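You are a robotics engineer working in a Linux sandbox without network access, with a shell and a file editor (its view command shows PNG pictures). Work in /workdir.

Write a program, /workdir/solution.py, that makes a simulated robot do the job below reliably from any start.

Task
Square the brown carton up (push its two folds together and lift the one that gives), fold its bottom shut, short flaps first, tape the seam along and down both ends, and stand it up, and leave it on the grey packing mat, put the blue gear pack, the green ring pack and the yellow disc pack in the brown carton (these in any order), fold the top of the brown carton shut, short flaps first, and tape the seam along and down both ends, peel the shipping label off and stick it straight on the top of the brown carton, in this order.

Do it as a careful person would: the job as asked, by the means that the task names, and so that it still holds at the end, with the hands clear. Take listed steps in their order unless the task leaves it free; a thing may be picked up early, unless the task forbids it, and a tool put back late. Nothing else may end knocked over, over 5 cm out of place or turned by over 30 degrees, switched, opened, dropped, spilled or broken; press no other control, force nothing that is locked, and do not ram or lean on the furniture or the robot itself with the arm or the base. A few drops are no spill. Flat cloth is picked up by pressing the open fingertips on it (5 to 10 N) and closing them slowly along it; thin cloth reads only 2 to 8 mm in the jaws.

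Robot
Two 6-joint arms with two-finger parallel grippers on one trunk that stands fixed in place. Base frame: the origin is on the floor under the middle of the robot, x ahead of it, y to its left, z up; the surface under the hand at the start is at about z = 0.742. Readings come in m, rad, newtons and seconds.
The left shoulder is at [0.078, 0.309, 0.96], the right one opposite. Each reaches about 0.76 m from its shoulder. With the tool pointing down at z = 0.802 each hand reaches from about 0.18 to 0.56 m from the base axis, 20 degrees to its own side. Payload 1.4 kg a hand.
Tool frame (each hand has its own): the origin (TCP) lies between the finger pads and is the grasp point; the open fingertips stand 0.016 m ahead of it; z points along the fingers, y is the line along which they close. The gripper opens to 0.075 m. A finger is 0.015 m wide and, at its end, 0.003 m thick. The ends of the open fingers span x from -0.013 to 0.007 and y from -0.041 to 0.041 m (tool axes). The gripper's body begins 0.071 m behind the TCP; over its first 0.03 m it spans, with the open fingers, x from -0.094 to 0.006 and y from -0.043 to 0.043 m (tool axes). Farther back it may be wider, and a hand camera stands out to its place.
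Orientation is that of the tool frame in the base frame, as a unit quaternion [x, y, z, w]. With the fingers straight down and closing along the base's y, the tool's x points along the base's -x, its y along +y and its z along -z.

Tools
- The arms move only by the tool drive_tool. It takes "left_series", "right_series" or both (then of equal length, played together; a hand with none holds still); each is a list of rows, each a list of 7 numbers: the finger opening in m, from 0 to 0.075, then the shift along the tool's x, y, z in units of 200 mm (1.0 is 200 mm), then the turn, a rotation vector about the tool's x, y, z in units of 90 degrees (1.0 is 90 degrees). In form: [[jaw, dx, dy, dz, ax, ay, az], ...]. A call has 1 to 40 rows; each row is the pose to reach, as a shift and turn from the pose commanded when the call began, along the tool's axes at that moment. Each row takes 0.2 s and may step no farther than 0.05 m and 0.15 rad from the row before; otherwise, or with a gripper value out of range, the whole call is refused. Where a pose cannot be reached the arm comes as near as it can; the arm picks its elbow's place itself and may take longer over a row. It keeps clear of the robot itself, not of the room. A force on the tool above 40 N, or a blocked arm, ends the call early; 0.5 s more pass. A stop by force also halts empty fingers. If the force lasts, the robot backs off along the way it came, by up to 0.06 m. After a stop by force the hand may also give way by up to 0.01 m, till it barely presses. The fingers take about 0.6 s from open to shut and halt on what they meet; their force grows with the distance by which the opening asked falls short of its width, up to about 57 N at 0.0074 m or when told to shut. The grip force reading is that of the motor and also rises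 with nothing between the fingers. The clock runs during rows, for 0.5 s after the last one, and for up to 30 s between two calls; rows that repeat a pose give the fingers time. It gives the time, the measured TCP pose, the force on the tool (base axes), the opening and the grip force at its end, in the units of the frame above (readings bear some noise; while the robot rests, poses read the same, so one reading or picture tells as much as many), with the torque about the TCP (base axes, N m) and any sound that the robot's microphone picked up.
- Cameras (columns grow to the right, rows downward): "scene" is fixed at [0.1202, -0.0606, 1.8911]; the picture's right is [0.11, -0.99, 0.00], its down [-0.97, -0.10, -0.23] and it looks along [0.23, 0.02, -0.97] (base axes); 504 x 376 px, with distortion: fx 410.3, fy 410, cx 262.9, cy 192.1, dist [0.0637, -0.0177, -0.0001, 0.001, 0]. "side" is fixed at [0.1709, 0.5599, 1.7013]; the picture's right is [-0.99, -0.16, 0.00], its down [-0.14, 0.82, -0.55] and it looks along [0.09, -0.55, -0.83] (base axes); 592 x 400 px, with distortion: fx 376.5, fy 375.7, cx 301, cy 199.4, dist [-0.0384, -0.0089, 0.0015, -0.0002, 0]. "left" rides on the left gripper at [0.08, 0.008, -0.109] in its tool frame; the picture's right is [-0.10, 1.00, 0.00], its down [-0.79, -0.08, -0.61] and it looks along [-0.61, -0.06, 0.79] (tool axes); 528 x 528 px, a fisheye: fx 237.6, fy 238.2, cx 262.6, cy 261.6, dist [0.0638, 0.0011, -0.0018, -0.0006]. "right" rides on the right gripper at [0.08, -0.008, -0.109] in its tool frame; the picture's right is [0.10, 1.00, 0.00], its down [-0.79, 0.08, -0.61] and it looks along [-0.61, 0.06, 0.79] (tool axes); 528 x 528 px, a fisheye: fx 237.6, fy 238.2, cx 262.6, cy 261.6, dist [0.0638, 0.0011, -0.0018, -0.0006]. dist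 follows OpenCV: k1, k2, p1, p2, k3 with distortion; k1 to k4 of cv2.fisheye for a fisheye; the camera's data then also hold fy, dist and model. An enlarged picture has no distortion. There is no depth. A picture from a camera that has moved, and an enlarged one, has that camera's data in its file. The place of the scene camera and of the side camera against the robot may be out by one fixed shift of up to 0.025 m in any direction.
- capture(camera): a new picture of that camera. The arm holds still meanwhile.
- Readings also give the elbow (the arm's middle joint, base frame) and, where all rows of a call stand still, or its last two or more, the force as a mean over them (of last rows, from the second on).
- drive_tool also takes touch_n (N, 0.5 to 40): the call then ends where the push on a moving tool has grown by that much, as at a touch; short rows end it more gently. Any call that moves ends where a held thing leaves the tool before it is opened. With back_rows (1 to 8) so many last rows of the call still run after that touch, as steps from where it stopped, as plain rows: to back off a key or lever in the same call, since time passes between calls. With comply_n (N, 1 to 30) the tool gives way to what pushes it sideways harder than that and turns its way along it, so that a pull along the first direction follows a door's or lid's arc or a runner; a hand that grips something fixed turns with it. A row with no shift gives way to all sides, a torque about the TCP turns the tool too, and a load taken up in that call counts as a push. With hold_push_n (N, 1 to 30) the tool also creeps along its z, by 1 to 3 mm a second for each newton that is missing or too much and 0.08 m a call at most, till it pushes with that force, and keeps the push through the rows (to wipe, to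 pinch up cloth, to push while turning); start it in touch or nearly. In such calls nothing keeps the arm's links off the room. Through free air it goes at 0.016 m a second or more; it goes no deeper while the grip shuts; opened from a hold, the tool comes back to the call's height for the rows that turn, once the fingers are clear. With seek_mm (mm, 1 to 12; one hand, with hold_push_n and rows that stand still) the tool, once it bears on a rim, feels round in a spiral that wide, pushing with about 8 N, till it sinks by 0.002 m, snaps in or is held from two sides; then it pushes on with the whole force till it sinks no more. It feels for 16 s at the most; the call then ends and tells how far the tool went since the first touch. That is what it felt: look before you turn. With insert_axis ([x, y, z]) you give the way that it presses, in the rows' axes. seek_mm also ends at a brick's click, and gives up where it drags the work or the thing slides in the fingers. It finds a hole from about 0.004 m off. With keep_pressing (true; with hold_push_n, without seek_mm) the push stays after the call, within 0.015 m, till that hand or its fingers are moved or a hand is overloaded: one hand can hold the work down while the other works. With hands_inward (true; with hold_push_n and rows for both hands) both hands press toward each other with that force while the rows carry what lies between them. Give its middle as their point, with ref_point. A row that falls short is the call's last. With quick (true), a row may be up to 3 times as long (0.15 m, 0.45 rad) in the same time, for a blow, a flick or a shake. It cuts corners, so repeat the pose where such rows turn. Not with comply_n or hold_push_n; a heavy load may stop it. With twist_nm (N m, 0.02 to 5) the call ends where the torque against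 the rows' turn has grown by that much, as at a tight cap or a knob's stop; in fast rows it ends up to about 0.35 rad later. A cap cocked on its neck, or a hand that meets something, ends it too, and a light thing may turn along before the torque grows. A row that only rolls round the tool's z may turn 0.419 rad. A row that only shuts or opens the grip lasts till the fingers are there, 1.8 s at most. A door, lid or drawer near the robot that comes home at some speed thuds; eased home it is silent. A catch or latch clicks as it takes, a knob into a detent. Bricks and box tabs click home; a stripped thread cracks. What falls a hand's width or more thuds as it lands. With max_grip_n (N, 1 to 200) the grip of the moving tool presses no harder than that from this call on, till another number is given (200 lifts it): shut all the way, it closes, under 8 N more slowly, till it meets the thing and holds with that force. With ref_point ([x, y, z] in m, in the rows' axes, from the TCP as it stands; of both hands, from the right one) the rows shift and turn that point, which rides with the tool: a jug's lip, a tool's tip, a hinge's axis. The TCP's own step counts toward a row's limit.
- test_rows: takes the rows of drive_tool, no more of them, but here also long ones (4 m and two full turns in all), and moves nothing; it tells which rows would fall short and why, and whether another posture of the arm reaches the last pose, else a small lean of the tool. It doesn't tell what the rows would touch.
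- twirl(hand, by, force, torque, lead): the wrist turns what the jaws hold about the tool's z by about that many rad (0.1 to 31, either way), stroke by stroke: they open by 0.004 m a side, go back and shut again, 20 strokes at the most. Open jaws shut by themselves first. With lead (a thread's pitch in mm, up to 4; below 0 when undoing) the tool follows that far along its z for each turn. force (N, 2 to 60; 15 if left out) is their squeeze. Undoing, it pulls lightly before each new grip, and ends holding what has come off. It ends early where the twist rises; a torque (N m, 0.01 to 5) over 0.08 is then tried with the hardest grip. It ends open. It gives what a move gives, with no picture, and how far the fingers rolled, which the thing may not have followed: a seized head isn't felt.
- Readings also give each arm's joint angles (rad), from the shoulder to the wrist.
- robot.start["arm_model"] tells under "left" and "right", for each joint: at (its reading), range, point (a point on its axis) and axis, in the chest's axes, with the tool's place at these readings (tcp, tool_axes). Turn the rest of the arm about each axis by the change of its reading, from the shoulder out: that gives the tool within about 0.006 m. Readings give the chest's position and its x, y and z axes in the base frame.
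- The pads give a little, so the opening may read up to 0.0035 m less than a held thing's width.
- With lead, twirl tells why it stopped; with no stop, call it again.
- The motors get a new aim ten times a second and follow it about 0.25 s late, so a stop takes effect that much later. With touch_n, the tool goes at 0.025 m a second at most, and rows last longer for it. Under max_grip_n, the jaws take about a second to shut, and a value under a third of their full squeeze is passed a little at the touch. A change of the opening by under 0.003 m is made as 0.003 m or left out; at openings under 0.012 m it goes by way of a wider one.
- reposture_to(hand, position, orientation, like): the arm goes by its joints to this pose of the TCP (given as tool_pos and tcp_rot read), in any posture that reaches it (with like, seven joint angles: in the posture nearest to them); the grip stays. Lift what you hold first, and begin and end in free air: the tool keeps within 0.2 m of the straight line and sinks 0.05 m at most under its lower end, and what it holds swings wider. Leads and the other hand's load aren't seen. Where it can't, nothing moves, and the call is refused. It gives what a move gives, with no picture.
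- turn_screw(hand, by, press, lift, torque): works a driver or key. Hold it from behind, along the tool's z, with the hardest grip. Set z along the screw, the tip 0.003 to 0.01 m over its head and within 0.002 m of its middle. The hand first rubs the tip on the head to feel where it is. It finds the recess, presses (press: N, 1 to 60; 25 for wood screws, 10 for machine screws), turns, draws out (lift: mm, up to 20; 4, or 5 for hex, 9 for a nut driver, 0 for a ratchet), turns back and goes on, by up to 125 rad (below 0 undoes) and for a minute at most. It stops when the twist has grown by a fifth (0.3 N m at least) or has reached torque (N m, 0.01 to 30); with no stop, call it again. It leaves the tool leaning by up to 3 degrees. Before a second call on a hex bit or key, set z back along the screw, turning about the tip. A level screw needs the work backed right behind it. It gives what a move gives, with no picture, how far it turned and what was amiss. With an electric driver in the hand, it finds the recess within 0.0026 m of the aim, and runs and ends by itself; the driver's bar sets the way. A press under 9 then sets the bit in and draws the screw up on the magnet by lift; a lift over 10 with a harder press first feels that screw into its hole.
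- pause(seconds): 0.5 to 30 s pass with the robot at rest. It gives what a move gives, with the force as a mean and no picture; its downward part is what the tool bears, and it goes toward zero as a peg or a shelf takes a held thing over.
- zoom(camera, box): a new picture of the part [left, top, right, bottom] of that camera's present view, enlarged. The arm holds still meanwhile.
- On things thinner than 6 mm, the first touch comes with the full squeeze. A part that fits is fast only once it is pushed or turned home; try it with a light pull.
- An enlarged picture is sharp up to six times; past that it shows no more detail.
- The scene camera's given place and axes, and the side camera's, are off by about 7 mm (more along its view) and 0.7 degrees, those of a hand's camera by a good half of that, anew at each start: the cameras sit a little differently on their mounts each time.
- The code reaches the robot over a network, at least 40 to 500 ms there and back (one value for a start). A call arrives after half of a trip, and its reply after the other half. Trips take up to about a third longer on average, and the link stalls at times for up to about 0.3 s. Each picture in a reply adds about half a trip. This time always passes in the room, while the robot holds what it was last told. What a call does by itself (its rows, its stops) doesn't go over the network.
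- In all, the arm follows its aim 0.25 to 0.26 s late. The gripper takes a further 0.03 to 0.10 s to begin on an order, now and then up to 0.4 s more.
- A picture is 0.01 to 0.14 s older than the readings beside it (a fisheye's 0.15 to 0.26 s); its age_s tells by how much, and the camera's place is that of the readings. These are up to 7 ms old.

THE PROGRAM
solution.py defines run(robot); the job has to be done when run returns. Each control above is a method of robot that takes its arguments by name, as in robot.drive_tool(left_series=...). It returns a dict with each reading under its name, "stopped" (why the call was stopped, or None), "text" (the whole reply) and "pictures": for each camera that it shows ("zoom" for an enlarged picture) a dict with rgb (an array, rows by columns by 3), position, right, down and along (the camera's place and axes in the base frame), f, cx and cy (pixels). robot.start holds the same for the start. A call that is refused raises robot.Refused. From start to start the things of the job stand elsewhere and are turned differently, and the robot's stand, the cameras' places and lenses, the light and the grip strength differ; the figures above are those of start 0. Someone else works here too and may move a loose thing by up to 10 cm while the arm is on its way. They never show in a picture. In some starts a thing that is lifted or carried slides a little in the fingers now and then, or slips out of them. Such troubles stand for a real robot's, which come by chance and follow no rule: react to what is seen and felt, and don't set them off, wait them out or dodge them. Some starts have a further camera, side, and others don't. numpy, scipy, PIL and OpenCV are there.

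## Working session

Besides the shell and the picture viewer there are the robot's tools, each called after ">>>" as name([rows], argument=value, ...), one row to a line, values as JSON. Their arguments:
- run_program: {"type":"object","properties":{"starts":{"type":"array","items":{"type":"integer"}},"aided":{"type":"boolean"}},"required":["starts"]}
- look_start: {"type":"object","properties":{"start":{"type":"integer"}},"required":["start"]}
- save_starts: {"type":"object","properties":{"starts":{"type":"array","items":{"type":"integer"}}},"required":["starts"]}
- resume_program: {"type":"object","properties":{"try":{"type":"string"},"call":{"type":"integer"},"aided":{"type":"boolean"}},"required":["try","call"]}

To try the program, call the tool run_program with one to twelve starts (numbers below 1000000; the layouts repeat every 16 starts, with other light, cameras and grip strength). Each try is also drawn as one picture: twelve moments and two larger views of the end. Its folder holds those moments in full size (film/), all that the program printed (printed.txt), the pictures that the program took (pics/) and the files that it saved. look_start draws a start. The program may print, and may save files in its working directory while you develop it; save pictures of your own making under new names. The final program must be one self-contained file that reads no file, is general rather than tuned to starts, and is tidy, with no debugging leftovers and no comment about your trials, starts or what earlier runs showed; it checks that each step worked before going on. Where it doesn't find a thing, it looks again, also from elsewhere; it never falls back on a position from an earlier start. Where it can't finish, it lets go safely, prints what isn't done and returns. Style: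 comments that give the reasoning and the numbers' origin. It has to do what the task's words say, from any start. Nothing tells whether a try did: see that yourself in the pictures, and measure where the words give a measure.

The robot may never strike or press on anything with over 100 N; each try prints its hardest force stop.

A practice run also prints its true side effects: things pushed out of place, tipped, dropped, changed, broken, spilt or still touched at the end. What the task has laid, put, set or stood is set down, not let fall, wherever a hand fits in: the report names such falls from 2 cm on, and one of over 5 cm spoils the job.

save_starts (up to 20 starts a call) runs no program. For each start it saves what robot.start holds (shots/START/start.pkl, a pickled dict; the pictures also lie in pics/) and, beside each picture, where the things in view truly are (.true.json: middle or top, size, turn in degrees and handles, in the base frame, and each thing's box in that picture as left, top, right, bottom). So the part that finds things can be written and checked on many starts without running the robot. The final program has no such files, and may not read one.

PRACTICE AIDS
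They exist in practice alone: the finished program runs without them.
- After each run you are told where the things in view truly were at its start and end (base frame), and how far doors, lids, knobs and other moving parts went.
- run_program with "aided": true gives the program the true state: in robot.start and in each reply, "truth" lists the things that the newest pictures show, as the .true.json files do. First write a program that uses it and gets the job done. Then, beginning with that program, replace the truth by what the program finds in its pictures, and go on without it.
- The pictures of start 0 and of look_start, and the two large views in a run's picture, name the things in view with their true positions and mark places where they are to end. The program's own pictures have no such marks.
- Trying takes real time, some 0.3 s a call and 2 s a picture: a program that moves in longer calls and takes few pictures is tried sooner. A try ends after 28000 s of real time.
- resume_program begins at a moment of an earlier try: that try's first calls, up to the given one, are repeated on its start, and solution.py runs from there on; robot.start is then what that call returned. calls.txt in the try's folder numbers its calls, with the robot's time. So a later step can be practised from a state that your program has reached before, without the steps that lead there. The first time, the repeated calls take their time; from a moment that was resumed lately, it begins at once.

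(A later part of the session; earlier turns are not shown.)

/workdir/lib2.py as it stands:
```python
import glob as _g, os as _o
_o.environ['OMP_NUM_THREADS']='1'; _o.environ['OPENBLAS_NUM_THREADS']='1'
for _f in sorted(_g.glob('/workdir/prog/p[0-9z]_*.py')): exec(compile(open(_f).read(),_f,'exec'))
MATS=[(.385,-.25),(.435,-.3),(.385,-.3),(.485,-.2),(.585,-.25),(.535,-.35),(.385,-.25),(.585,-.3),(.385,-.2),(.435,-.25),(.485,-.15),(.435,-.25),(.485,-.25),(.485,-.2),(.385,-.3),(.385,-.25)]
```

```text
truly, at the end (base frame, m): brown carton middle [0.363, -0.217, 0.868], turned -85.0 degrees; grey packing mat top [0.385, -0.3, 0.742], turned -90.0 degrees; blue gear pack middle [0.27, 0.124, 0.754], turned -90.0 degrees; brown carton inside top [0.439, -0.211, 0.913], turned -85.0 degrees; green ring pack middle [0.429, 0.231, 0.755], turned 88.0 degrees; yellow disc pack middle [0.406, 0.057, 0.754], turned 133.0 degrees; shipping label middle [0.552, -0.006, 0.815], turned -116.0 degrees; brown carton right bottom flap middle [0.444, -0.283, 0.909], turned to 100.2 degrees (shut 90.0, open 0.0); brown carton right wall middle [0.448, -0.32, 0.868], turned to 91.6 degrees (shut 90.0, open 0.0); brown carton front bottom flap middle [0.401, -0.214, 0.919], turned to 90.3 degrees (shut 90.0, open 0.0); red tape gun middle [0.371, -0.634, 0.769], turned 9.0 degrees; brown carton right top flap middle [0.448, -0.32, 0.784], turned to 0.0 degrees (shut 90.0, open 0.0); brown carton back bottom flap middle [0.477, -0.204, 0.919], turned to 90.1 degrees (shut 90.0, open 0.0); brown carton front top flap middle [0.363, -0.217, 0.78], turned to 1.3 degrees (shut 90.0, open 0.0); brown carton left bottom flap middle [0.434, -0.135, 0.908], turned to 101.4 degrees (shut 90.0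, open 0.0); brown carton back wall middle [0.515, -0.201, 0.868], turned to 88.4 degrees (shut 90.0, open 0.0)
truly, parts that move: brown carton left bottom flap turns from 90 (shut) to 0 (open) degrees: 0 at the start, 0 to 172 on the way, 101.4 at the end; brown carton front bottom flap turns from 90 (shut) to 0 (open) degrees: 0 at the start, -5.6 to 90.7 on the way, 90.3 at the end; brown carton left wall turns from 90 (shut) to 0 (open) degrees: 2 at the start, 2 to 135 on the way, 91.6 at the end; brown carton back bottom flap turns from 90 (shut) to 0 (open) degrees: 0 at the start, -19 to 90.8 on the way, 90.1 at the end; brown carton left top flap turns from 90 (shut) to 0 (open) degrees: 0 at the start, 0 to 8.8 on the way, 1.9 at the end; brown carton back wall turns from 90 (shut) to 0 (open) degrees: 178 at the start, 45 to 178 on the way, 88.4 at the end; brown carton front top flap turns from 90 (shut) to 0 (open) degrees: 0 at the start, -0.1 to 2.7 on the way, 1.3 at the end; brown carton back top flap turns from 90 (shut) to 0 (open) degrees: 0 at the start, -4.8 to 3.3 on the way, 1.1 at the end
169 'fold the right bottom flap': the carton is no longer where it was.
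306 'tape the bottom': the tape doesn't take.
408 'lay the gun aside': a move was cut short (stopped in row 22 (right hand): the held thing left the tool; the commanded pose is n
585 Not done: stand the carton up; put the green pack in; put the blue pack in; put the yellow pack in; fold the left top flap; fold the right top flap; f
585 END real 1580 cpu 37

start 20: the program ran to its end; ended at 1360 s after 673 calls; force stops 2, the hardest at 40 N; side effects: none; picture: runs/102_start20/film.png
truly, at the start (base frame, m): brown carton middle [0.564, -0.257, 0.744], turned -126.0 degrees; grey packing mat top [0.585, -0.25, 0.742], turned -90.0 degrees; blue gear pack middle [0.452, 0.23, 0.754], turned -51.0 degrees; brown carton inside top [0.528, -0.231, 0.82], turned -126.0 degrees; green ring pack middle [0.476, 0.001, 0.756], turned 156.0 degrees; yellow disc pack middle [0.484, 0.089, 0.754], turned 75.0 degrees; shipping label middle [0.686, 0.073, 0.815], turned -78.0 degrees; brown carton back bottom flap middle [0.405, -0.327, 0.753], turned to 0.0 degrees (shut 90.0, open 0.0); brown carton front bottom flap middle [0.492, -0.205, 0.744], turned to 0.0 degrees (shut 90.0, open 0.0); brown carton right bottom flap middle [0.387, -0.358, 0.746], turned to -0.0 degrees (shut 90.0, open 0.0); brown carton left bottom flap middle [0.516, -0.179, 0.75], turned to 0.0 degrees (shut 90.0, open 0.0); brown carton back wall middle [0.477, -0.379, 0.753], turned to 178.0 degrees (shut 90.0, open 0.0); brown carton right wall middle [0.456, -0.408, 0.746], turned to 2.0 degrees (shut 90.0, open 0.0); brown carton left wall middle [0.585, -0.229, 0.75], turned to 2.0 degrees (shut 90.0, open 0.0)
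truly, at the end (base frame, m): brown carton middle [0.371, -0.171, 0.866], turned -85.0 degrees; grey packing mat top [0.585, -0.25, 0.742], turned -90.0 degrees; blue gear pack middle [0.451, 0.23, 0.754], turned -51.0 degrees; brown carton inside top [0.447, -0.165, 0.912], turned -85.0 degrees; green ring pack middle [0.378, 0.081, 0.755], turned -127.0 degrees; yellow disc pack middle [0.489, 0.156, 0.754], turned 92.0 degrees; shipping label middle [0.644, 0.188, 0.74], turned 115.0 degrees; brown carton right wall middle [0.457, -0.273, 0.867], turned to 92.4 degrees (shut 90.0, open 0.0); brown carton right bottom flap middle [0.452, -0.236, 0.908], turned to 99.6 degrees (shut 90.0, open 0.0); brown carton front bottom flap middle [0.401, -0.168, 0.94], turned to 53.4 degrees (shut 90.0, open 0.0); red tape gun middle [0.493, -0.564, 0.769], turned 41.0 degrees; brown carton right top flap middle [0.458, -0.272, 0.783], turned to 0.5 degrees (shut 90.0, open 0.0); brown carton back bottom flap middle [0.492, -0.155, 0.941], turned to 53.4 degrees (shut 90.0, open 0.0); brown carton front top flap middle [0.373, -0.171, 0.778], turned to 0.8 degrees (shut 90.0, open 0.0); brown carton back wall middle [0.524, -0.152, 0.868], turned to 87.6 degrees (shut 90.0, open 0.0); brown carton left bottom flap middle [0.443, -0.087, 0.907], turned to 100.4 degrees (shut 90.0, open 0.0)
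truly, parts that move: brown carton back bottom flap turns from 90 (shut) to 0 (open) degrees: 0 at the start, -19.4 to 90.7 on the way, 53.4 at the end; brown carton front bottom flap turns from 90 (shut) to 0 (open) degrees: 0 at the start, -5 to 90.6 on the way, 53.4 at the end; brown carton right bottom flap turns from 90 (shut) to 0 (open) degrees: -0 at the start, -0.6 to 172 on the way, 99.6 at the end; brown carton left bottom flap turns from 90 (shut) to 0 (open) degrees: 0 at the start, -0.1 to 172 on the way, 100.4 at the end; brown carton back wall turns from 90 (shut) to 0 (open) degrees: 178 at the start, 45 to 178 on the way, 87.6 at the end; brown carton right wall turns from 90 (shut) to 0 (open) degrees: 2 at the start, 2 to 135 on the way, 92.4 at the end; brown carton left wall turns from 90 (shut) to 0 (open) degrees: 2 at the start, 2 to 107.1 on the way, 92.4 at the end; brown carton back top flap turns from 90 (shut) to 0 (open) degrees: 0 at the start, -1 to 3.9 on the way, 0.8 at the end
50 'slide the flat carton into reach': a move was cut short (stopped in row 4 (left hand): the force on the tool passed its limit a
65 'slide the flat carton into reach': a move was cut short (stopped in row 4 (left hand): the force on the tool passed its limit a
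152 'square the carton up': the carton is not to be seen.
404 'tape the bottom': the tape doesn't take.
467 'tape the bottom': the tape doesn't take.
519 'tape the bottom': the tape doesn't take.
582 'tape the bottom': the tape doesn't take.
643 'tape the bottom': the tape doesn't take.
673 Not done: tape the bottom; lay the gun aside; stand the carton up; put the green pack in; put the blue pack in; put the yellow pack in; fold the left 
673 END real 2042 cpu 69

start 21: the program ran to its end; ended at 1049 s after 476 calls; force stops 0; side effects: pk gun is still touched; picture: runs/102_start21/film.png
truly, at the start (base frame, m): brown carton middle [0.535, -0.275, 0.744], turned -90.0 degrees; grey packing mat top [0.535, -0.35, 0.742], turned -90.0 degrees; blue gear pack middle [0.576, -0.059, 0.754], turned 70.0 degrees; brown carton inside top [0.49, -0.275, 0.82], turned -90.0 degrees; green ring pack middle [0.374, -0.03, 0.755], turned 34.0 degrees; yellow disc pack middle [0.514, 0.106, 0.754], turned 22.0 degrees; shipping label middle [0.631, -0.04, 0.815], turned -90.0 degrees; brown carton front bottom flap middle [0.446, -0.275, 0.744], turned to 0.0 degrees (shut 90.0, open 0.0); brown carton left bottom flap middle [0.45, -0.24, 0.75], turned to 0.0 degrees (shut 90.0, open 0.0); brown carton back bottom flap middle [0.446, -0.425, 0.753], turned to 0.0 degrees (shut 90.0, open 0.0); brown carton right bottom flap middle [0.45, -0.46, 0.746], turned to -0.0 degrees (shut 90.0, open 0.0); brown carton left wall middle [0.535, -0.24, 0.75], turned to 2.0 degrees (shut 90.0, open 0.0); brown carton back wall middle [0.535, -0.425, 0.753], turned to 178.0 degrees (shut 90.0, open 0.0); brown carton right wall middle [0.535, -0.46,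 0.746], turned to 2.0 degrees (shut 90.0, open 0.0); brown carton left top flap middle [0.62, -0.24, 0.75], turned to 0.0 degrees (shut 90.0, open 0.0); brown carton front top flap middle [0.624, -0.275, 0.744], turned to 0.0 degrees (shut 90.0, open 0.0)
truly, at the end (base frame, m): brown carton middle [0.345, -0.183, 0.866], turned -92.0 degrees; grey packing mat top [0.535, -0.35, 0.742], turned -90.0 degrees; blue gear pack middle [0.353, 0.124, 0.754], turned -22.0 degrees; brown carton inside top [0.421, -0.185, 0.912], turned -92.0 degrees; green ring pack middle [0.374, -0.029, 0.755], turned 33.0 degrees; yellow disc pack middle [0.514, 0.106, 0.754], turned 22.0 degrees; shipping label middle [0.631, -0.04, 0.815], turned -90.0 degrees; red tape gun middle [0.415, -0.326, 1.034], turned -131.0 degrees; brown carton right bottom flap middle [0.419, -0.259, 0.908], turned to 99.3 degrees (shut 90.0, open 0.0); brown carton back bottom flap middle [0.46, -0.186, 0.919], turned to 89.4 degrees (shut 90.0, open 0.0); brown carton front bottom flap middle [0.383, -0.184, 0.918], turned to 89.4 degrees (shut 90.0, open 0.0); brown carton right wall middle [0.419, -0.297, 0.867], turned to 90.0 degrees (shut 90.0, open 0.0); brown carton back wall middle [0.499, -0.187, 0.868], turned to 90.0 degrees (shut 90.0, open 0.0); brown carton left bottom flap middle [0.424, -0.111, 0.91], turned to 96.4 degrees (shut 90.0, open 0.0); brown carton right top flap middle [0.42, -0.297, 0.783], turned to 0.1 degrees (shut 90.0, open 0.0); brown carton left wall middle [0.425, -0.073, 0.867], turned to 90.0 degrees (shut 90.0, open 0.0)
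truly, parts that move: brown carton front bottom flap turns from 90 (shut) to 0 (open) degrees: 0 at the start, -5.4 to 90.8 on the way, 89.4 at the end; brown carton left bottom flap turns from 90 (shut) to 0 (open) degrees: 0 at the start, 0 to 172 on the way, 96.4 at the end; brown carton back bottom flap turns from 90 (shut) to 0 (open) degrees: 0 at the start, -16.1 to 90.7 on the way, 89.4 at the end; brown carton right bottom flap turns from 90 (shut) to 0 (open) degrees: -0 at the start, -0 to 172 on the way, 99.3 at the end; brown carton left wall turns from 90 (shut) to 0 (open) degrees: 2 at the start, 2 to 92.4 on the way, 90 at the end; brown carton back wall turns from 90 (shut) to 0 (open) degrees: 178 at the start, 45 to 178 on the way, 90 at the end; brown carton right wall turns from 90 (shut) to 0 (open) degrees: 2 at the start, 2 to 135 on the way, 90 at the end; brown carton left top flap turns from 90 (shut) to 0 (open) degrees: 0 at the start, 0 to 1.2 on the way, 1.1 at the end
143 'fold the left bottom flap': the left flap is caught.
192 'fold the left bottom flap': the left flap is caught.
362 'tape the bottom': the tape doesn't take.
438 'tape the bottom': the gun is caught.
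443 'tape the bottom': the right hand finds no free way.
447 'tape the bottom': the right hand finds no free way.
451 'tape the bottom': the right hand finds no free way.
455 'tape the bottom': the right hand finds no free way.
459 'tape the bottom': the right hand finds no free way.
463 'draw the hands clear': the right hand finds no free way.
467 'draw the hands clear': the right hand finds no free way.
472 'draw the hands clear': the right hand finds no free way.
476 Not done: tape the bottom; lay the gun aside; stand the carton up; put the green pack in; put the blue pack in; put the yellow pack in; fold the left 
476 END real 1642 cpu 179

start 22: the program ran to its end; ended at 843 s after 514 calls; force stops 0; side effects: none; picture: runs/102_start22/film.png
truly, at the start (base frame, m): grey packing mat top [0.385, -0.25, 0.742], turned -90.0 degrees; blue gear pack middle [0.365, 0.194, 0.754], turned -23.0 degrees; brown carton inside top [0.38, -0.178, 0.82], turned -172.0 degrees; green ring pack middle [0.233, 0.035, 0.755], turned -68.0 degrees; yellow disc pack middle [0.452, 0.069, 0.754], turned 3.0 degrees; shipping label middle [0.55, 0.064, 0.815], turned -101.0 degrees; brown carton left wall middle [0.42, -0.217, 0.75], turned to 2.0 degrees (shut 90.0, open 0.0); brown carton left bottom flap middle [0.409, -0.133, 0.75], turned to 0.0 degrees (shut 90.0, open 0.0); brown carton left top flap middle [0.432, -0.302, 0.75], turned to 0.0 degrees (shut 90.0, open 0.0); brown carton front bottom flap middle [0.374, -0.134, 0.744], turned to 0.0 degrees (shut 90.0, open 0.0); brown carton front top flap middle [0.397, -0.31, 0.744], turned to 0.0 degrees (shut 90.0, open 0.0); brown carton back wall middle [0.237, -0.242, 0.753],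 turned to 178.0 degrees (shut 90.0, open 0.0); brown carton back bottom flap middle [0.225, -0.154, 0.753], turned to 0.0 degrees (shut 90.0, open 0.0); brown carton back top flap middle [0.249, -0.33, 0.753], turned to 0.0 degrees (shut 90.0, open 0.0); brown carton right bottom flap middle [0.191, -0.163, 0.746], turned to -0.0 degrees (shut 90.0, open 0.0); leaflet middle [0.707, -0.406, 0.873], turned -94.0 degrees
truly, at the end (base frame, m): brown carton middle [0.362, -0.17, 0.868], turned -84.0 degrees; grey packing mat top [0.385, -0.25, 0.742], turned -90.0 degrees; blue gear pack middle [0.365, 0.194, 0.754], turned -23.0 degrees; brown carton inside top [0.439, -0.161, 0.913], turned -84.0 degrees; green ring pack middle [0.233, 0.035, 0.755], turned -68.0 degrees; yellow disc pack middle [0.452, 0.069, 0.754], turned 3.0 degrees; shipping label middle [0.55, 0.064, 0.815], turned -101.0 degrees; brown carton right wall middle [0.451, -0.275, 0.868], turned to 87.6 degrees (shut 90.0, open 0.0); brown carton right bottom flap middle [0.449, -0.237, 0.915], turned to 90.8 degrees (shut 90.0, open 0.0); red tape gun middle [0.377, -0.598, 0.769], turned 10.0 degrees; brown carton front bottom flap middle [0.4, -0.165, 0.919], turned to 90.2 degrees (shut 90.0, open 0.0); brown carton right top flap middle [0.451, -0.275, 0.784], turned to 0.1 degrees (shut 90.0, open 0.0); brown carton back bottom flap middle [0.478, -0.163, 0.919], turned to 89.7 degrees (shut 90.0, open 0.0); brown carton front top flap middle [0.363, -0.17, 0.78], turned to 1.4 degrees (shut 90.0, open 0.0); brown carton back wall middle [0.516, -0.159, 0.868], turned to 92.4 degrees (shut 90.0, open 0.0); brown carton left bottom flap middle [0.429, -0.09, 0.907], turned to 102.7 degrees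 (shut 90.0, open 0.0)
truly, parts that move: brown carton left wall turns from 90 (shut) to 0 (open) degrees: 2 at the start, 2 to 135 on the way, 87.6 at the end; brown carton left bottom flap turns from 90 (shut) to 0 (open) degrees: 0 at the start, 0 to 172 on the way, 102.7 at the end; brown carton left top flap turns from 90 (shut) to 0 (open) degrees: 0 at the start, 0 to 9.2 on the way, 0.9 at the end; brown carton front bottom flap turns from 90 (shut) to 0 (open) degrees: 0 at the start, -5.5 to 90.6 on the way, 90.2 at the end; brown carton front top flap turns from 90 (shut) to 0 (open) degrees: 0 at the start, -1.3 to 2.8 on the way, 1.4 at the end; brown carton back wall turns from 90 (shut) to 0 (open) degrees: 178 at the start, 45 to 178 on the way, 92.4 at the end; brown carton back bottom flap turns from 90 (shut) to 0 (open) degrees: 0 at the start, -20 to 90.4 on the way, 89.7 at the end; brown carton back top flap turns from 90 (shut) to 0 (open) degrees: 0 at the start, -5.1 to 2.6 on the way, 1.2 at the end
514 Not done: stand the carton up; put the green pack in; put the blue pack in; put the yellow pack in; fold the left top flap; fold the right top flap; f
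514 END real 1297 cpu 35

start 39: the program ran to its end; ended at 2425 s after 1267 calls; force stops 1, the hardest at 40 N; side effects: none; picture: runs/102_start39/film.png
truly, at the start (base frame, m): brown carton middle [0.526, -0.276, 0.744], turned -77.0 degrees; grey packing mat top [0.585, -0.3, 0.742], turned -90.0 degrees; blue gear pack middle [0.556, 0.147, 0.754], turned 41.0 degrees; brown carton inside top [0.483, -0.286, 0.82], turned -77.0 degrees; green ring pack middle [0.411, 0.105, 0.755], turned -96.0 degrees; yellow disc pack middle [0.506, -0.044, 0.754], turned 150.0 degrees; shipping label middle [0.747, 0.015, 0.815], turned -85.0 degrees; brown carton left bottom flap middle [0.435, -0.261, 0.75], turned to 0.0 degrees (shut 90.0, open 0.0); brown carton front bottom flap middle [0.439, -0.296, 0.744], turned to 0.0 degrees (shut 90.0, open 0.0); brown carton left wall middle [0.518, -0.242, 0.75], turned to 2.0 degrees (shut 90.0, open 0.0); brown carton back bottom flap middle [0.473, -0.442, 0.753], turned to 0.0 degrees (shut 90.0, open 0.0); brown carton left top flap middle [0.601, -0.223, 0.75], turned to 0.0 degrees (shut 90.0, open 0.0); brown carton front top flap middle [0.613, -0.256, 0.744], turned to 0.0 degrees (shut 90.0, open 0.0); brown carton right bottom flap middle [0.485, -0.475, 0.746], turned to -0.0 degrees (shut 90.0, open 0.0); brown carton back wall middle [0.56, -0.422, 0.753], turned to 178.0 degrees (shut 90.0, open 0.0); brown carton right wall middle [0.567, -0.457, 0.746], turned to 2.0 degrees (shut 90.0, open 0.0)
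truly, at the end (base frame, m): brown carton middle [0.593, -0.193, 0.794], turned -83.0 degrees; grey packing mat top [0.585, -0.3, 0.742], turned -90.0 degrees; blue gear pack middle [0.509, -0.205, 0.763], turned 95.0 degrees; brown carton inside top [0.517, -0.202, 0.75], turned -83.0 degrees; green ring pack middle [0.564, -0.197, 0.764], turned 97.0 degrees; yellow disc pack middle [0.51, -0.203, 0.791], turned 6.0 degrees; shipping label middle [0.747, 0.015, 0.815], turned -85.0 degrees; brown carton back top flap middle [0.461, -0.216, 0.878], turned to 30.3 degrees (shut 90.0, open 0.0); red tape gun middle [0.477, -0.607, 0.769], turned 34.0 degrees; brown carton right top flap middle [0.525, -0.28, 0.835], turned to 98.6 degrees (shut 90.0, open 0.0); brown carton right wall middle [0.531, -0.317, 0.794], turned to 87.4 degrees (shut 90.0, open 0.0); brown carton back wall middle [0.442, -0.218, 0.794], turned to 92.6 degrees (shut 90.0, open 0.0); brown carton right bottom flap middle [0.525, -0.279, 0.747], turned to 89.7 degrees (shut 90.0, open 0.0); brown carton front top flap middle [0.571, -0.196, 0.876], turned to 35.5 degrees (shut 90.0, open 0.0); brown carton back bottom flap middle [0.48, -0.214, 0.744], turned to 90.0 degrees (shut 90.0, open 0.0)
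truly, parts that move: brown carton left bottom flap turns from 90 (shut) to 0 (open) degrees: 0 at the start, -1.8 to 172 on the way, 89.7 at the end; brown carton front bottom flap turns from 90 (shut) to 0 (open) degrees: 0 at the start, -5.2 to 90 on the way, 90 at the end; brown carton left wall turns from 90 (shut) to 0 (open) degrees: 2 at the start, 2 to 92.6 on the way, 87.4 at the end; brown carton back bottom flap turns from 90 (shut) to 0 (open) degrees: 0 at the start, -17.1 to 90 on the way, 90 at the end; brown carton left top flap turns from 90 (shut) to 0 (open) degrees: 0 at the start, -1.9 to 172 on the way, 96.5 at the end; brown carton front top flap turns from 90 (shut) to 0 (open) degrees: 0 at the start, -6.2 to 79.6 on the way, 35.5 at the end; brown carton right bottom flap turns from 90 (shut) to 0 (open) degrees: -0 at the start, -0.3 to 172 on the way, 89.7 at the end; brown carton back wall turns from 90 (shut) to 0 (open) degrees: 178 at the start, 45 to 178 on the way, 92.6 at the end
144 'fold the left bottom flap': the left flap is caught.
503 'put the green pack in': a move was cut short (stopped in row 2 (right hand): the force on the tool passed its limit at 40 N (th
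586 'put the blue pack in': a move was cut short (stopped in row 6 (left hand): the held thing left the tool; the commanded pose is 
606 'put the blue pack in': the right hand has no room to put the blue pack in.
631 'put the blue pack in': the right hand has no room to put the blue pack in.
825 'tape the top': a move was cut short (stopped in row 6 (right hand): the held thing left the tool; the commanded pose is now the
897 'tape the top': the tape doesn't take.
938 'tape the top': a move was cut short (stopped in row 6 (left hand): the held thing left the tool; the commanded pose is now the 
982 'tape the top': a move was cut short (stopped in row 5 (left hand): the held thing left the tool; the commanded pose is now the 
1044 'tape the top': the tape doesn't take.
1105 'tape the top': the tape doesn't take.
1168 'tape the top': the tape doesn't take.
1208 'tape the top': a move was cut short (stopped in row 6 (left hand): the held thing left the tool; the commanded pose is now the 
1248 'tape the top': a move was cut short (stopped in row 5 (left hand): the held thing left the tool; the commanded pose is now the 
1267 Not done: tape the top; put the gun back; stick the label on; leave the carton on the mat
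1267 END real 3758 cpu 89

start 40: the program ran to its end; ended at 366 s after 226 calls; force stops 0; side effects: none; picture: runs/102_start40/film.png
truly, at the start (base frame, m): brown carton middle [0.385, -0.125, 0.744], turned -90.0 degrees; grey packing mat top [0.385, -0.2, 0.742], turned -90.0 degrees; blue gear pack middle [0.391, 0.185, 0.754], turned 66.0 degrees; brown carton inside top [0.34, -0.125, 0.82], turned -90.0 degrees; green ring pack middle [0.282, 0.074, 0.755], turned 126.0 degrees; yellow disc pack middle [0.48, 0.23, 0.754], turned 78.0 degrees; shipping label middle [0.481, 0.11, 0.815], turned -90.0 degrees; brown carton left bottom flap middle [0.3, -0.09, 0.75], turned to 0.0 degrees (shut 90.0, open 0.0); brown carton front bottom flap middle [0.296, -0.125, 0.744], turned to 0.0 degrees (shut 90.0, open 0.0); brown carton left wall middle [0.385, -0.09, 0.75], turned to 2.0 degrees (shut 90.0, open 0.0); brown carton back bottom flap middle [0.296, -0.275, 0.753], turned to 0.0 degrees (shut 90.0, open 0.0); brown carton back wall middle [0.385, -0.275, 0.753], turned to 178.0 degrees (shut 90.0, open 0.0); brown carton left top flap middle [0.47, -0.09, 0.75], turned to 0.0 degrees (shut 90.0, open 0.0); brown carton front top flap middle [0.474, -0.125, 0.744], turned to 0.0 degrees (shut 90.0, open 0.0); brown carton back top flap middle [0.474, -0.275, 0.753], turned to 0.0 degrees (shut 90.0, open 0.0); label feeder middle [0.541, 0.11, 0.777], turned -90.0 degrees
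truly, at the end (base frame, m): brown carton middle [0.305, -0.2, 0.744], turned -2.0 degrees; grey packing mat top [0.385, -0.2, 0.742], turned -90.0 degrees; blue gear pack middle [0.391, 0.185, 0.754], turned 66.0 degrees; brown carton inside top [0.303, -0.244, 0.82], turned -2.0 degrees; green ring pack middle [0.282, 0.074, 0.755], turned 126.0 degrees; yellow disc pack middle [0.48, 0.23, 0.754], turned 78.0 degrees; shipping label middle [0.481, 0.11, 0.815], turned -90.0 degrees; red tape gun middle [0.369, -0.541, 0.769], turned 10.0 degrees; brown carton left bottom flap middle [0.267, -0.284, 0.75], turned to -0.2 degrees (shut 90.0, open 0.0); brown carton front bottom flap middle [0.302, -0.289, 0.744], turned to 0.0 degrees (shut 90.0, open 0.0); brown carton back bottom flap middle [0.452, -0.293, 0.753], turned to -0.1 degrees (shut 90.0, open 0.0); brown carton left wall middle [0.269, -0.199, 0.75], turned to 2.0 degrees (shut 90.0, open 0.0); brown carton back wall middle [0.454, -0.204, 0.753], turned to 178.0 degrees (shut 90.0, open 0.0)
truly, parts that move: brown carton left bottom flap turns from 90 (shut) to 0 (open) degrees: 0 at the start, -0.2 to 0 on the way, -0.2 at the end; brown carton front bottom flap turns from 90 (shut) to 0 (open) degrees: 0 at the start, 0 to 0 on the way, 0 at the end; brown carton left wall turns from 90 (shut) to 0 (open) degrees: 2 at the start, 2 to 2.3 on the way, 2 at the end; brown carton back bottom flap turns from 90 (shut) to 0 (open) degrees: 0 at the start, -0.1 to 0 on the way, -0.1 at the end; brown carton back wall turns from 90 (shut) to 0 (open) degrees: 178 at the start, 177.7 to 178 on the way, 178 at the end; brown carton left top flap turns from 90 (shut) to 0 (open) degrees: 0 at the start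, 0 to 0 on the way, -0 at the end; brown carton front top flap turns from 90 (shut) to 0 (open) degrees: 0 at the start, 0 to 0.2 on the way, 0.2 at the end; brown carton back top flap turns from 90 (shut) to 0 (open) degrees: 0 at the start, 0 to 0.5 on the way, 0.3 at the end
13 'find the things': a move was cut short (out of reach).
199 'slide the flat carton into reach': a move was cut short (out of reach).
226 Not done: slide the flat carton into reach; square the carton up; stand it on its top; fold the left bottom flap; fold the right bottom flap; fold the
226 END real 496 cpu 22

start 43: the program ran to its end; ended at 671 s after 456 calls; force stops 0; side effects: none; picture: runs/102_start43/film.png
truly, at the start (base frame, m): brown carton middle [0.435, -0.175, 0.744], turned -90.0 degrees; grey packing mat top [0.435, -0.25, 0.742], turned -90.0 degrees; blue gear pack middle [0.463, 0.026, 0.754], turned 147.0 degrees; brown carton inside top [0.39, -0.175, 0.82], turned -90.0 degrees; green ring pack middle [0.295, 0.127, 0.755], turned 146.0 degrees; yellow disc pack middle [0.442, 0.16, 0.754], turned -160.0 degrees; shipping label middle [0.531, 0.06, 0.815], turned -90.0 degrees; brown carton left bottom flap middle [0.35, -0.14, 0.75], turned to 0.0 degrees (shut 90.0, open 0.0); brown carton front bottom flap middle [0.346, -0.175, 0.744], turned to 0.0 degrees (shut 90.0, open 0.0); brown carton left wall middle [0.435, -0.14, 0.75], turned to 2.0 degrees (shut 90.0, open 0.0); brown carton back bottom flap middle [0.346, -0.325, 0.753], turned to 0.0 degrees (shut 90.0, open 0.0); brown carton right bottom flap middle [0.35, -0.36, 0.746], turned to -0.0 degrees (shut 90.0, open 0.0); brown carton back wall middle [0.435, -0.325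, 0.753], turned to 178.0 degrees (shut 90.0, open 0.0); brown carton left top flap middle [0.52, -0.14, 0.75], turned to 0.0 degrees (shut 90.0, open 0.0); brown carton front top flap middle [0.524, -0.175, 0.744], turned to 0.0 degrees (shut 90.0, open 0.0); brown carton right wall middle [0.435, -0.36, 0.746], turned to 2.0 degrees (shut 90.0, open 0.0)
truly, at the end (base frame, m): brown carton middle [0.346, -0.162, 0.868], turned -90.0 degrees; grey packing mat top [0.435, -0.25, 0.742], turned -90.0 degrees; blue gear pack middle [0.425, 0.073, 0.754], turned 147.0 degrees; brown carton inside top [0.423, -0.162, 0.913], turned -90.0 degrees; green ring pack middle [0.295, 0.127, 0.755], turned 146.0 degrees; yellow disc pack middle [0.442, 0.16, 0.754], turned -160.0 degrees; shipping label middle [0.531, 0.06, 0.815], turned -90.0 degrees; brown carton right bottom flap middle [0.422, -0.279, 0.953], turned to -0.5 degrees (shut 90.0, open 0.0); brown carton right wall middle [0.422, -0.279, 0.868], turned to 86.4 degrees (shut 90.0, open 0.0); brown carton front bottom flap middle [0.345, -0.162, 0.957], turned to -1.1 degrees (shut 90.0, open 0.0); red tape gun middle [0.419, -0.591, 0.769], turned 10.0 degrees; brown carton right top flap middle [0.422, -0.279, 0.784], turned to -0.0 degrees (shut 90.0, open 0.0); brown carton back bottom flap middle [0.499, -0.171, 0.957], turned to 1.0 degrees (shut 90.0, open 0.0); brown carton front top flap middle [0.346, -0.162, 0.78], turned to 0.9 degrees (shut 90.0, open 0.0); brown carton back wall middle [0.499, -0.171, 0.868], turned to 93.5 degrees (shut 90.0, open 0.0); brown carton left bottom flap middle [0.421, -0.082, 0.889], turned to 133.9 degrees (shut 90.0, open 0.0)
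truly, parts that move: brown carton left bottom flap turns from 90 (shut) to 0 (open) degrees: 0 at the start, -0.2 to 172 on the way, 133.9 at the end; brown carton front bottom flap turns from 90 (shut) to 0 (open) degrees: 0 at the start, -2.3 to 6.7 on the way, -1.1 at the end; brown carton left wall turns from 90 (shut) to 0 (open) degrees: 2 at the start, 2 to 87.4 on the way, 86.4 at the end; brown carton back bottom flap turns from 90 (shut) to 0 (open) degrees: 0 at the start, -19.7 to 9 on the way, 1 at the end; brown carton right bottom flap turns from 90 (shut) to 0 (open) degrees: -0 at the start, -3.2 to -0 on the way, -0.5 at the end; brown carton back wall turns from 90 (shut) to 0 (open) degrees: 178 at the start, 45 to 178 on the way, 93.5 at the end; brown carton left top flap turns from 90 (shut) to 0 (open) degrees: 0 at the start, 0 to 1.4 on the way, 0.9 at the end; brown carton front top flap turns from 90 (shut) to 0 (open) degrees: 0 at the start, 0 to 4.3 on the way, 0.9 at the end
456 Not done: fold the left bottom flap; fold the right bottom flap; fold the back bottom flap; fold the front bottom flap; tape the bottom; lay the gun a
456 END real 919 cpu 23

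start 46: the program ran to its end; ended at 148 s after 66 calls; force stops 0; side effects: none; picture: runs/102_start46/film.png
truly, at the start (base frame, m): brown carton middle [0.341, -0.294, 0.744], turned -84.0 degrees; grey packing mat top [0.385, -0.3, 0.742], turned -90.0 degrees; blue gear pack middle [0.426, 0.098, 0.754], turned -161.0 degrees; brown carton inside top [0.296, -0.298, 0.82], turned -84.0 degrees; green ring pack middle [0.241, -0.043, 0.755], turned -4.0 degrees; yellow disc pack middle [0.315, 0.092, 0.754], turned 27.0 degrees; shipping label middle [0.527, -0.027, 0.815], turned -61.0 degrees; brown carton left wall middle [0.337, -0.259, 0.75], turned to 2.0 degrees (shut 90.0, open 0.0); brown carton left bottom flap middle [0.253, -0.267, 0.75], turned to 0.0 degrees (shut 90.0, open 0.0); brown carton front bottom flap middle [0.252, -0.303, 0.744], turned to 0.0 degrees (shut 90.0, open 0.0); brown carton left top flap middle [0.422, -0.25, 0.75], turned to 0.0 degrees (shut 90.0, open 0.0); brown carton front top flap middle [0.429, -0.285, 0.744], turned to 0.0 degrees (shut 90.0, open 0.0); brown carton back wall middle [0.356, -0.443, 0.753], turned to 178.0 degrees (shut 90.0, open 0.0); brown carton back bottom flap middle [0.267, -0.452, 0.753], turned to 0.0 degrees (shut 90.0, open 0.0); brown carton back top flap middle [0.444, -0.434, 0.753], turned to 0.0 degrees (shut 90.0, open 0.0); brown carton right bottom flap middle [0.275, -0.486, 0.746], turned to -0.0 degrees (shut 90.0, open 0.0)
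truly, at the end (base frame, m): brown carton middle [0.341, -0.294, 0.744], turned -84.0 degrees; grey packing mat top [0.385, -0.3, 0.742], turned -90.0 degrees; blue gear pack middle [0.426, 0.098, 0.754], turned -161.0 degrees; brown carton inside top [0.296, -0.298, 0.82], turned -84.0 degrees; green ring pack middle [0.241, -0.043, 0.755], turned -4.0 degrees; yellow disc pack middle [0.315, 0.092, 0.754], turned 27.0 degrees; shipping label middle [0.527, -0.027, 0.815], turned -61.0 degrees; brown carton back bottom flap middle [0.267, -0.452, 0.753], turned to 0.0 degrees (shut 90.0, open 0.0); brown carton right bottom flap middle [0.275, -0.486, 0.746], turned to -0.0 degrees (shut 90.0, open 0.0); brown carton back wall middle [0.356, -0.443, 0.753], turned to 178.0 degrees (shut 90.0, open 0.0); red tape gun middle [0.369, -0.641, 0.769], turned 10.0 degrees; brown carton back top flap middle [0.444, -0.434, 0.753], turned to 0.0 degrees (shut 90.0, open 0.0); brown carton front bottom flap middle [0.252, -0.303, 0.744], turned to 0.0 degrees (shut 90.0, open 0.0); brown carton left bottom flap middle [0.253, -0.267, 0.75], turned to 0.0 degrees (shut 90.0, open 0.0); brown carton left wall middle [0.337, -0.259, 0.75], turned to 2.0 degrees (shut 90.0, open 0.0); brown carton front top flap middle [0.429, -0.285, 0.744], turned to 0.0 degrees (shut 90.0, open 0.0)
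truly, parts that move: brown carton left wall turns from 90 (shut) to 0 (open) degrees: 2 at the start, 2 to 2 on the way, 2 at the end; brown carton left bottom flap turns from 90 (shut) to 0 (open) degrees: 0 at the start, 0 to 0 on the way, 0 at the end; brown carton front bottom flap turns from 90 (shut) to 0 (open) degrees: 0 at the start, 0 to 0 on the way, 0 at the end; brown carton left top flap turns from 90 (shut) to 0 (open) degrees: 0 at the start, 0 to 0 on the way, 0 at the end; brown carton front top flap turns from 90 (shut) to 0 (open) degrees: 0 at the start, 0 to 0 on the way, 0 at the end; brown carton back wall turns from 90 (shut) to 0 (open) degrees: 178 at the start, 178 to 178 on the way, 178 at the end; brown carton back bottom flap turns from 90 (shut) to 0 (open) degrees: 0 at the start, 0 to 0 on the way, 0 at the end; brown carton back top flap turns from 90 (shut) to 0 (open) degrees: 0 at the start, 0 to 0 on the way, 0 at the end
15 'find the things': a move was cut short (out of reach).
49 'find the things': a move was cut short (out of reach).
66 Not done: find the things; make room; slide the flat carton into reach; square the carton up; stand it on its top; fold the left bottom flap; fold the
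66 END real 182 cpu 10
```

```bash
cd /workdir
cat runs/102_start46/log.txt | cut -c1-250 | head -30
```

```text
   >> 15 ["right hand out of reach, approached as far as the arm can: row 7 (row 7: the arm would meet the robot's body; short by 0.008 m and 0.07 rad)"]
Trouble with the step 'find the things': a move was cut short (out of reach).
   found carton 0.85 gun 0.84 feeder 0.00 green pack 0.85 blue pack 0.93 yellow pack 0.59
   >> 49 ["left hand out of reach, approached as far as the arm can: row 9 (row 9: the arm would meet the robot's body; short by 0.011 m and 0.105 rad)"]
Trouble with the step 'find the things': a move was cut short (out of reach).
   found carton 0.85 gun 0.84 feeder 0.00 green pack 0.85 blue pack 0.93 yellow pack 0.59
   found carton 0.85 gun 0.84 feeder 0.00 green pack 0.85 blue pack 0.93 yellow pack 0.59
Not done: find the things; make room; slide the flat carton into reach; square the carton up; stand it on its top; fold the left bottom flap; fold the right bottom flap; fold the back bottom flap; fold the front bottom flap; tape the bottom; lay the 
END real 182 cpu 10
```

View /workdir/runs/102_start17/film.png

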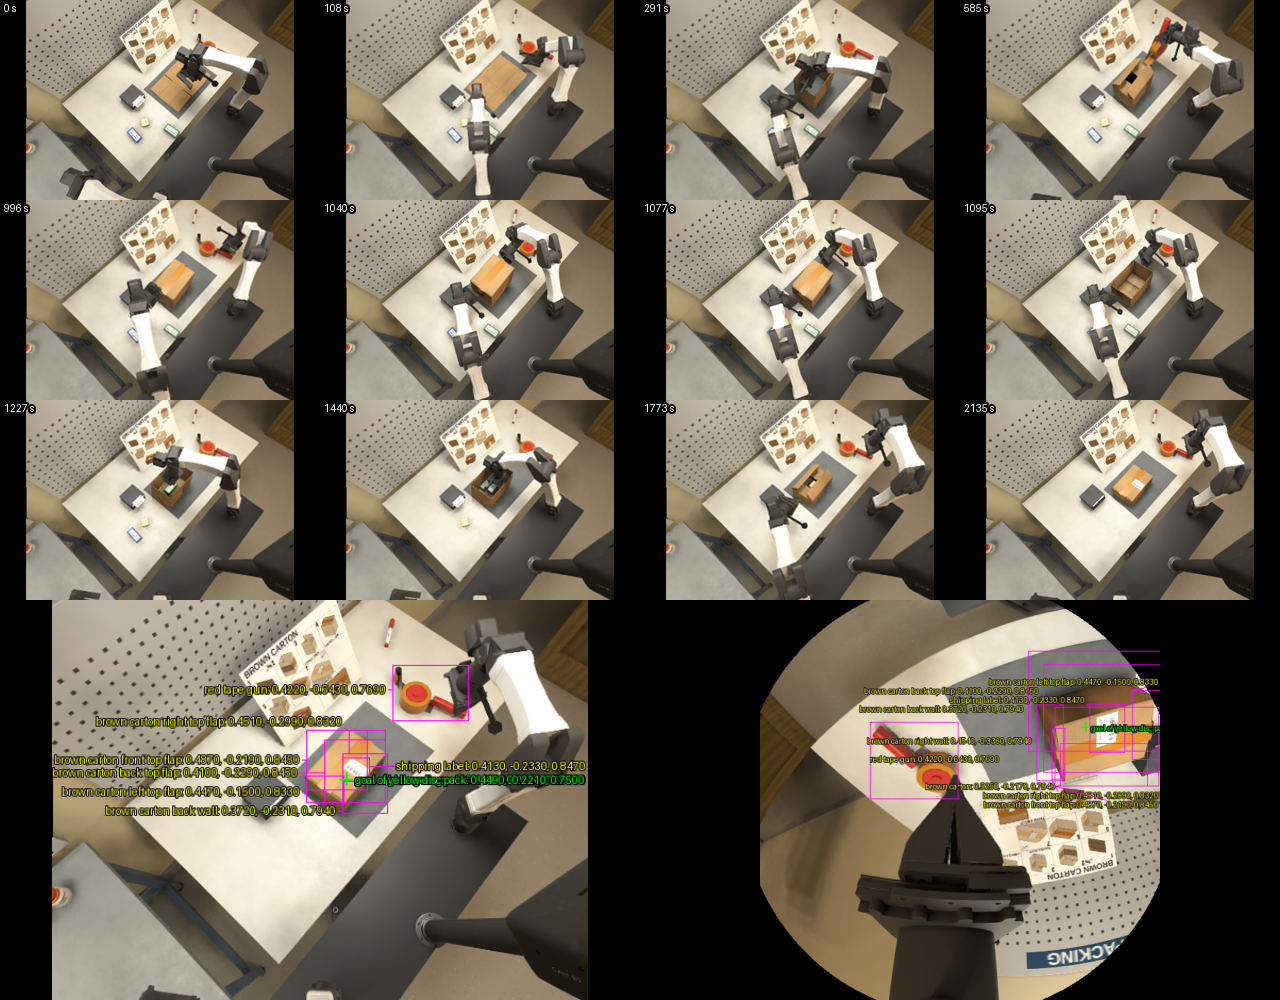

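```bash
cd /workdir && grep -h '>>' runs/102_start40/log.txt | cut -c1-200; sed -n '13,16p;49p' runs/102_start46/calls.txt | cut -c1-300; ls runs/102_start46 runs/102_start46/pics | head -40 | tr '\n' ' '; cat cal/replay.py | head -40; cat tmp/d2.py
```

```text
   >> 13 ["right hand out of reach, approached as far as the arm can: row 5 (row 5: the arm would meet the robot's body; short by 0.014 m and 0.07 rad)"]
   >> 199 ["right hand out of reach, approached as far as the arm can: row 4 (row 4: the arm would meet the robot's body; short by 0.005 m and 0.017 rad)"]
13 24.8 s drive_tool
14 25.1 s capture
15 27.8 s drive_tool
16 29.7 s drive_tool
49 103.2 s drive_tool
runs/102_start46: calls.txt film film.png log.txt pics printed.txt solution.py  runs/102_start46/pics: 000_left.json 000_left.png 000_right.json 000_right.png 000_scene.json 000_scene.png 000_side.json 000_side.png 006_right.json 006_right.png 007_right.json 007_right.png 010_right.json 010_right.png 013_right.json 013_right.png 015_right.json 015_right.png 018_right.json 018_right.png 033_right.json 033_right.png 034_right.json 034_right.png 037_right.json 037_right.png 039_right.json 039_right.png 042_right.json 042_right.png exec(open('/workdir/lib2.py').read())
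import sys,time
class Fake:
    class Refused(Exception): pass
    def __init__(s): s.start=dict(left_tool_pos=[.27,.45,.97],right_tool_pos=[.22,-.52,.97],**{h+k:v for h in('left','right') for k,v in(('_tcp_rot',[0,1,0,0]),('_finger_gap',.075),('_ft_force',[0,0,0]))}); s.r0=dict(s.start)
    def set(s,e):
        h=e['h']; s.r=dict(s.r0,pictures={h:e['pic']}); s.r[h+'_tool_pos']=place(e['T']); s.r[h+'_tcp_rot']=Rotation.from_matrix(axes(e['T'])).as_quat(); s.r[h+'_finger_gap']=e['gap']
    def capture(s,camera): return s.r
def overlay(v,pts=(),sc=.6):
    o=np.ascontiguousarray(v.lens['rgb'][...,::-1]).copy(); o[v.shown==0]=o[v.shown==0]//2+np.uint8([60,0,60])
    for P,c in pts:
        for p in v.project(P): cv2.circle(o,(int(round(p[0])),int(round(p[1]))),1,c,-1)
    return cv2.resize(o,None,fx=sc,fy=sc,interpolation=cv2.INTER_AREA)
def sheet(ims,cols,f='/workdir/tmp/a.png'):
    ims=ims+[0*ims[0]]*(-len(ims)%cols); cv2.imwrite(f,np.vstack([np.hstack(ims[i:i+cols]) for i in range(0,len(ims),cols)]))
def load_run(f):
    d=pickle.load(open(f,'rb')); vs=[unpack_view(v) for v in d['views']]
    W=d['mat']@pose(-vec(*d['truth']['grey packing mat']['top']))   # truth -> model world
    return vs,d['truth'],W,d['mat']
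RUNS=sorted(glob.glob('/workdir/runs/06[01]_start*/views.pkl'))
def tpose(t,W,k='centre'): return W@pose(vec(*t[k]),turn(Z,t['yaw']))
def crop(v,c,size,pts=(),px=360):
    """pinhole-like enlargement round the point c"""
    d=unit(c-place(v.frame)); r=unit(np.cross(d,Z)+1e-6); dn=np.cross(d,r); g=(np.arange(px)/px-.5)*size
    P=c+g[None,:,None]*r+g[:,None,None]*dn; uv=v.project(P).astype(np.float32)
    o=cv2.remap(np.ascontiguousarray(v.lens['rgb'][...,::-1]),uv,None,cv2.INTER_CUBIC); m=v.sample(v.shown,uv)==0; o[m]=o[m]//2+np.uint8([40,0,40])
    e=place(v.frame); D=norm(c-e)
    for Q,col in pts:
        if len(Q)==0: continue
        w=Q-e; w=w*(D/(w@d))[:,None]
        for a,b in zip((w@r/size+.5)*px,(w@dn/size+.5)*px):
            if abs(a)<5000 and abs(b)<5000: cv2.circle(o,(int(round(a)),int(round(b))),1,col,-1)
    return o
def best_views(vs,c,n): return sorted([v for v in vs if v.sees(c[None])[0]],key=lambda v:norm(place(v.frame)-c))[:n]
def outl(t,v):
    F=t.frames(np.r_[np.zeros(6),t.form]); part,local,*_=t.outline(v,F); return np.einsum("nij,nj->ni",axes(F)[part],local)+place(F)[part]
exec(open('/workdir/cal/replay.py').read())
ims=[]
for f in sys.argv[1:]:
    r,n=f.split('/'); d=undump('/workdir/runs/%s/look_%s.pkl'%(r,n)); t=d['thing']; vs=[unpack_view(v) for v in d['views']]
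    for v in vs[:2]:
        c=place(t.pose); v.shows(c[None],t.colours[0]); ims.append(crop(v,c,.5 if t.name=='carton' else .25,[(outl(t,v),(0,255,0))],330))
        if os.environ.get('M'):
            rgb=v.lens['rgb']; m=rgb.copy(); m[v.masks[t.colours[0]]>0]=(255,0,0); v.lens=dict(v.lens,rgb=m); ims.append(crop(v,c,.5,[],330))
sheet(ims,4)
```

```bash
cd /workdir && ls runs/102_start46/pics | grep png | tr '\n' ' '; head -c 600 runs/102_start46/pics/018_right.json; echo; python3 - <<'EOF'
import cv2,numpy as np,glob
fs=sorted(glob.glob('/workdir/runs/102_start46/pics/*.png'))
fs=[f for f in fs if '000_' not in f][-12:]+['/workdir/runs/102_start46/pics/000_side.png']
ims=[]
for f in fs[-12:]:
    im=cv2.resize(cv2.imread(f),(300,300)); cv2.putText(im,f.split('/')[-1][:-4],(2,14),0,.5,(0,255,255),1); ims.append(im)
cv2.imwrite('/workdir/tmp/a.png',np.vstack([np.hstack(ims[i:i+4]) for i in range(0,12,4)]))
EOF
```

```text
000_left.png 000_right.png 000_scene.png 000_side.png 006_right.png 007_right.png 010_right.png 013_right.png 015_right.png 018_right.png 033_right.png 034_right.png 037_right.png 039_right.png 042_right.png 045_right.png 047_right.png 051_left.png 054_left.png 056_left.png 059_left.png 061_left.png 075_left.png 077_right.png 080_left.png 082_right.png {"position": [0.1124, -0.4443, 0.9902], "right": [-0.5275, 0.8383, -0.1376], "down": [0.0998, 0.222, 0.9699], "along": [0.8437, 0.4979, -0.2008], "f": 237.6, "cx": 262.6, "cy": 261.6, "fy": 238.2, "dist": [0.0638, 0.0011, -0.0018, -0.0006], "model": "fisheye", "age_s": 0.172}
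```

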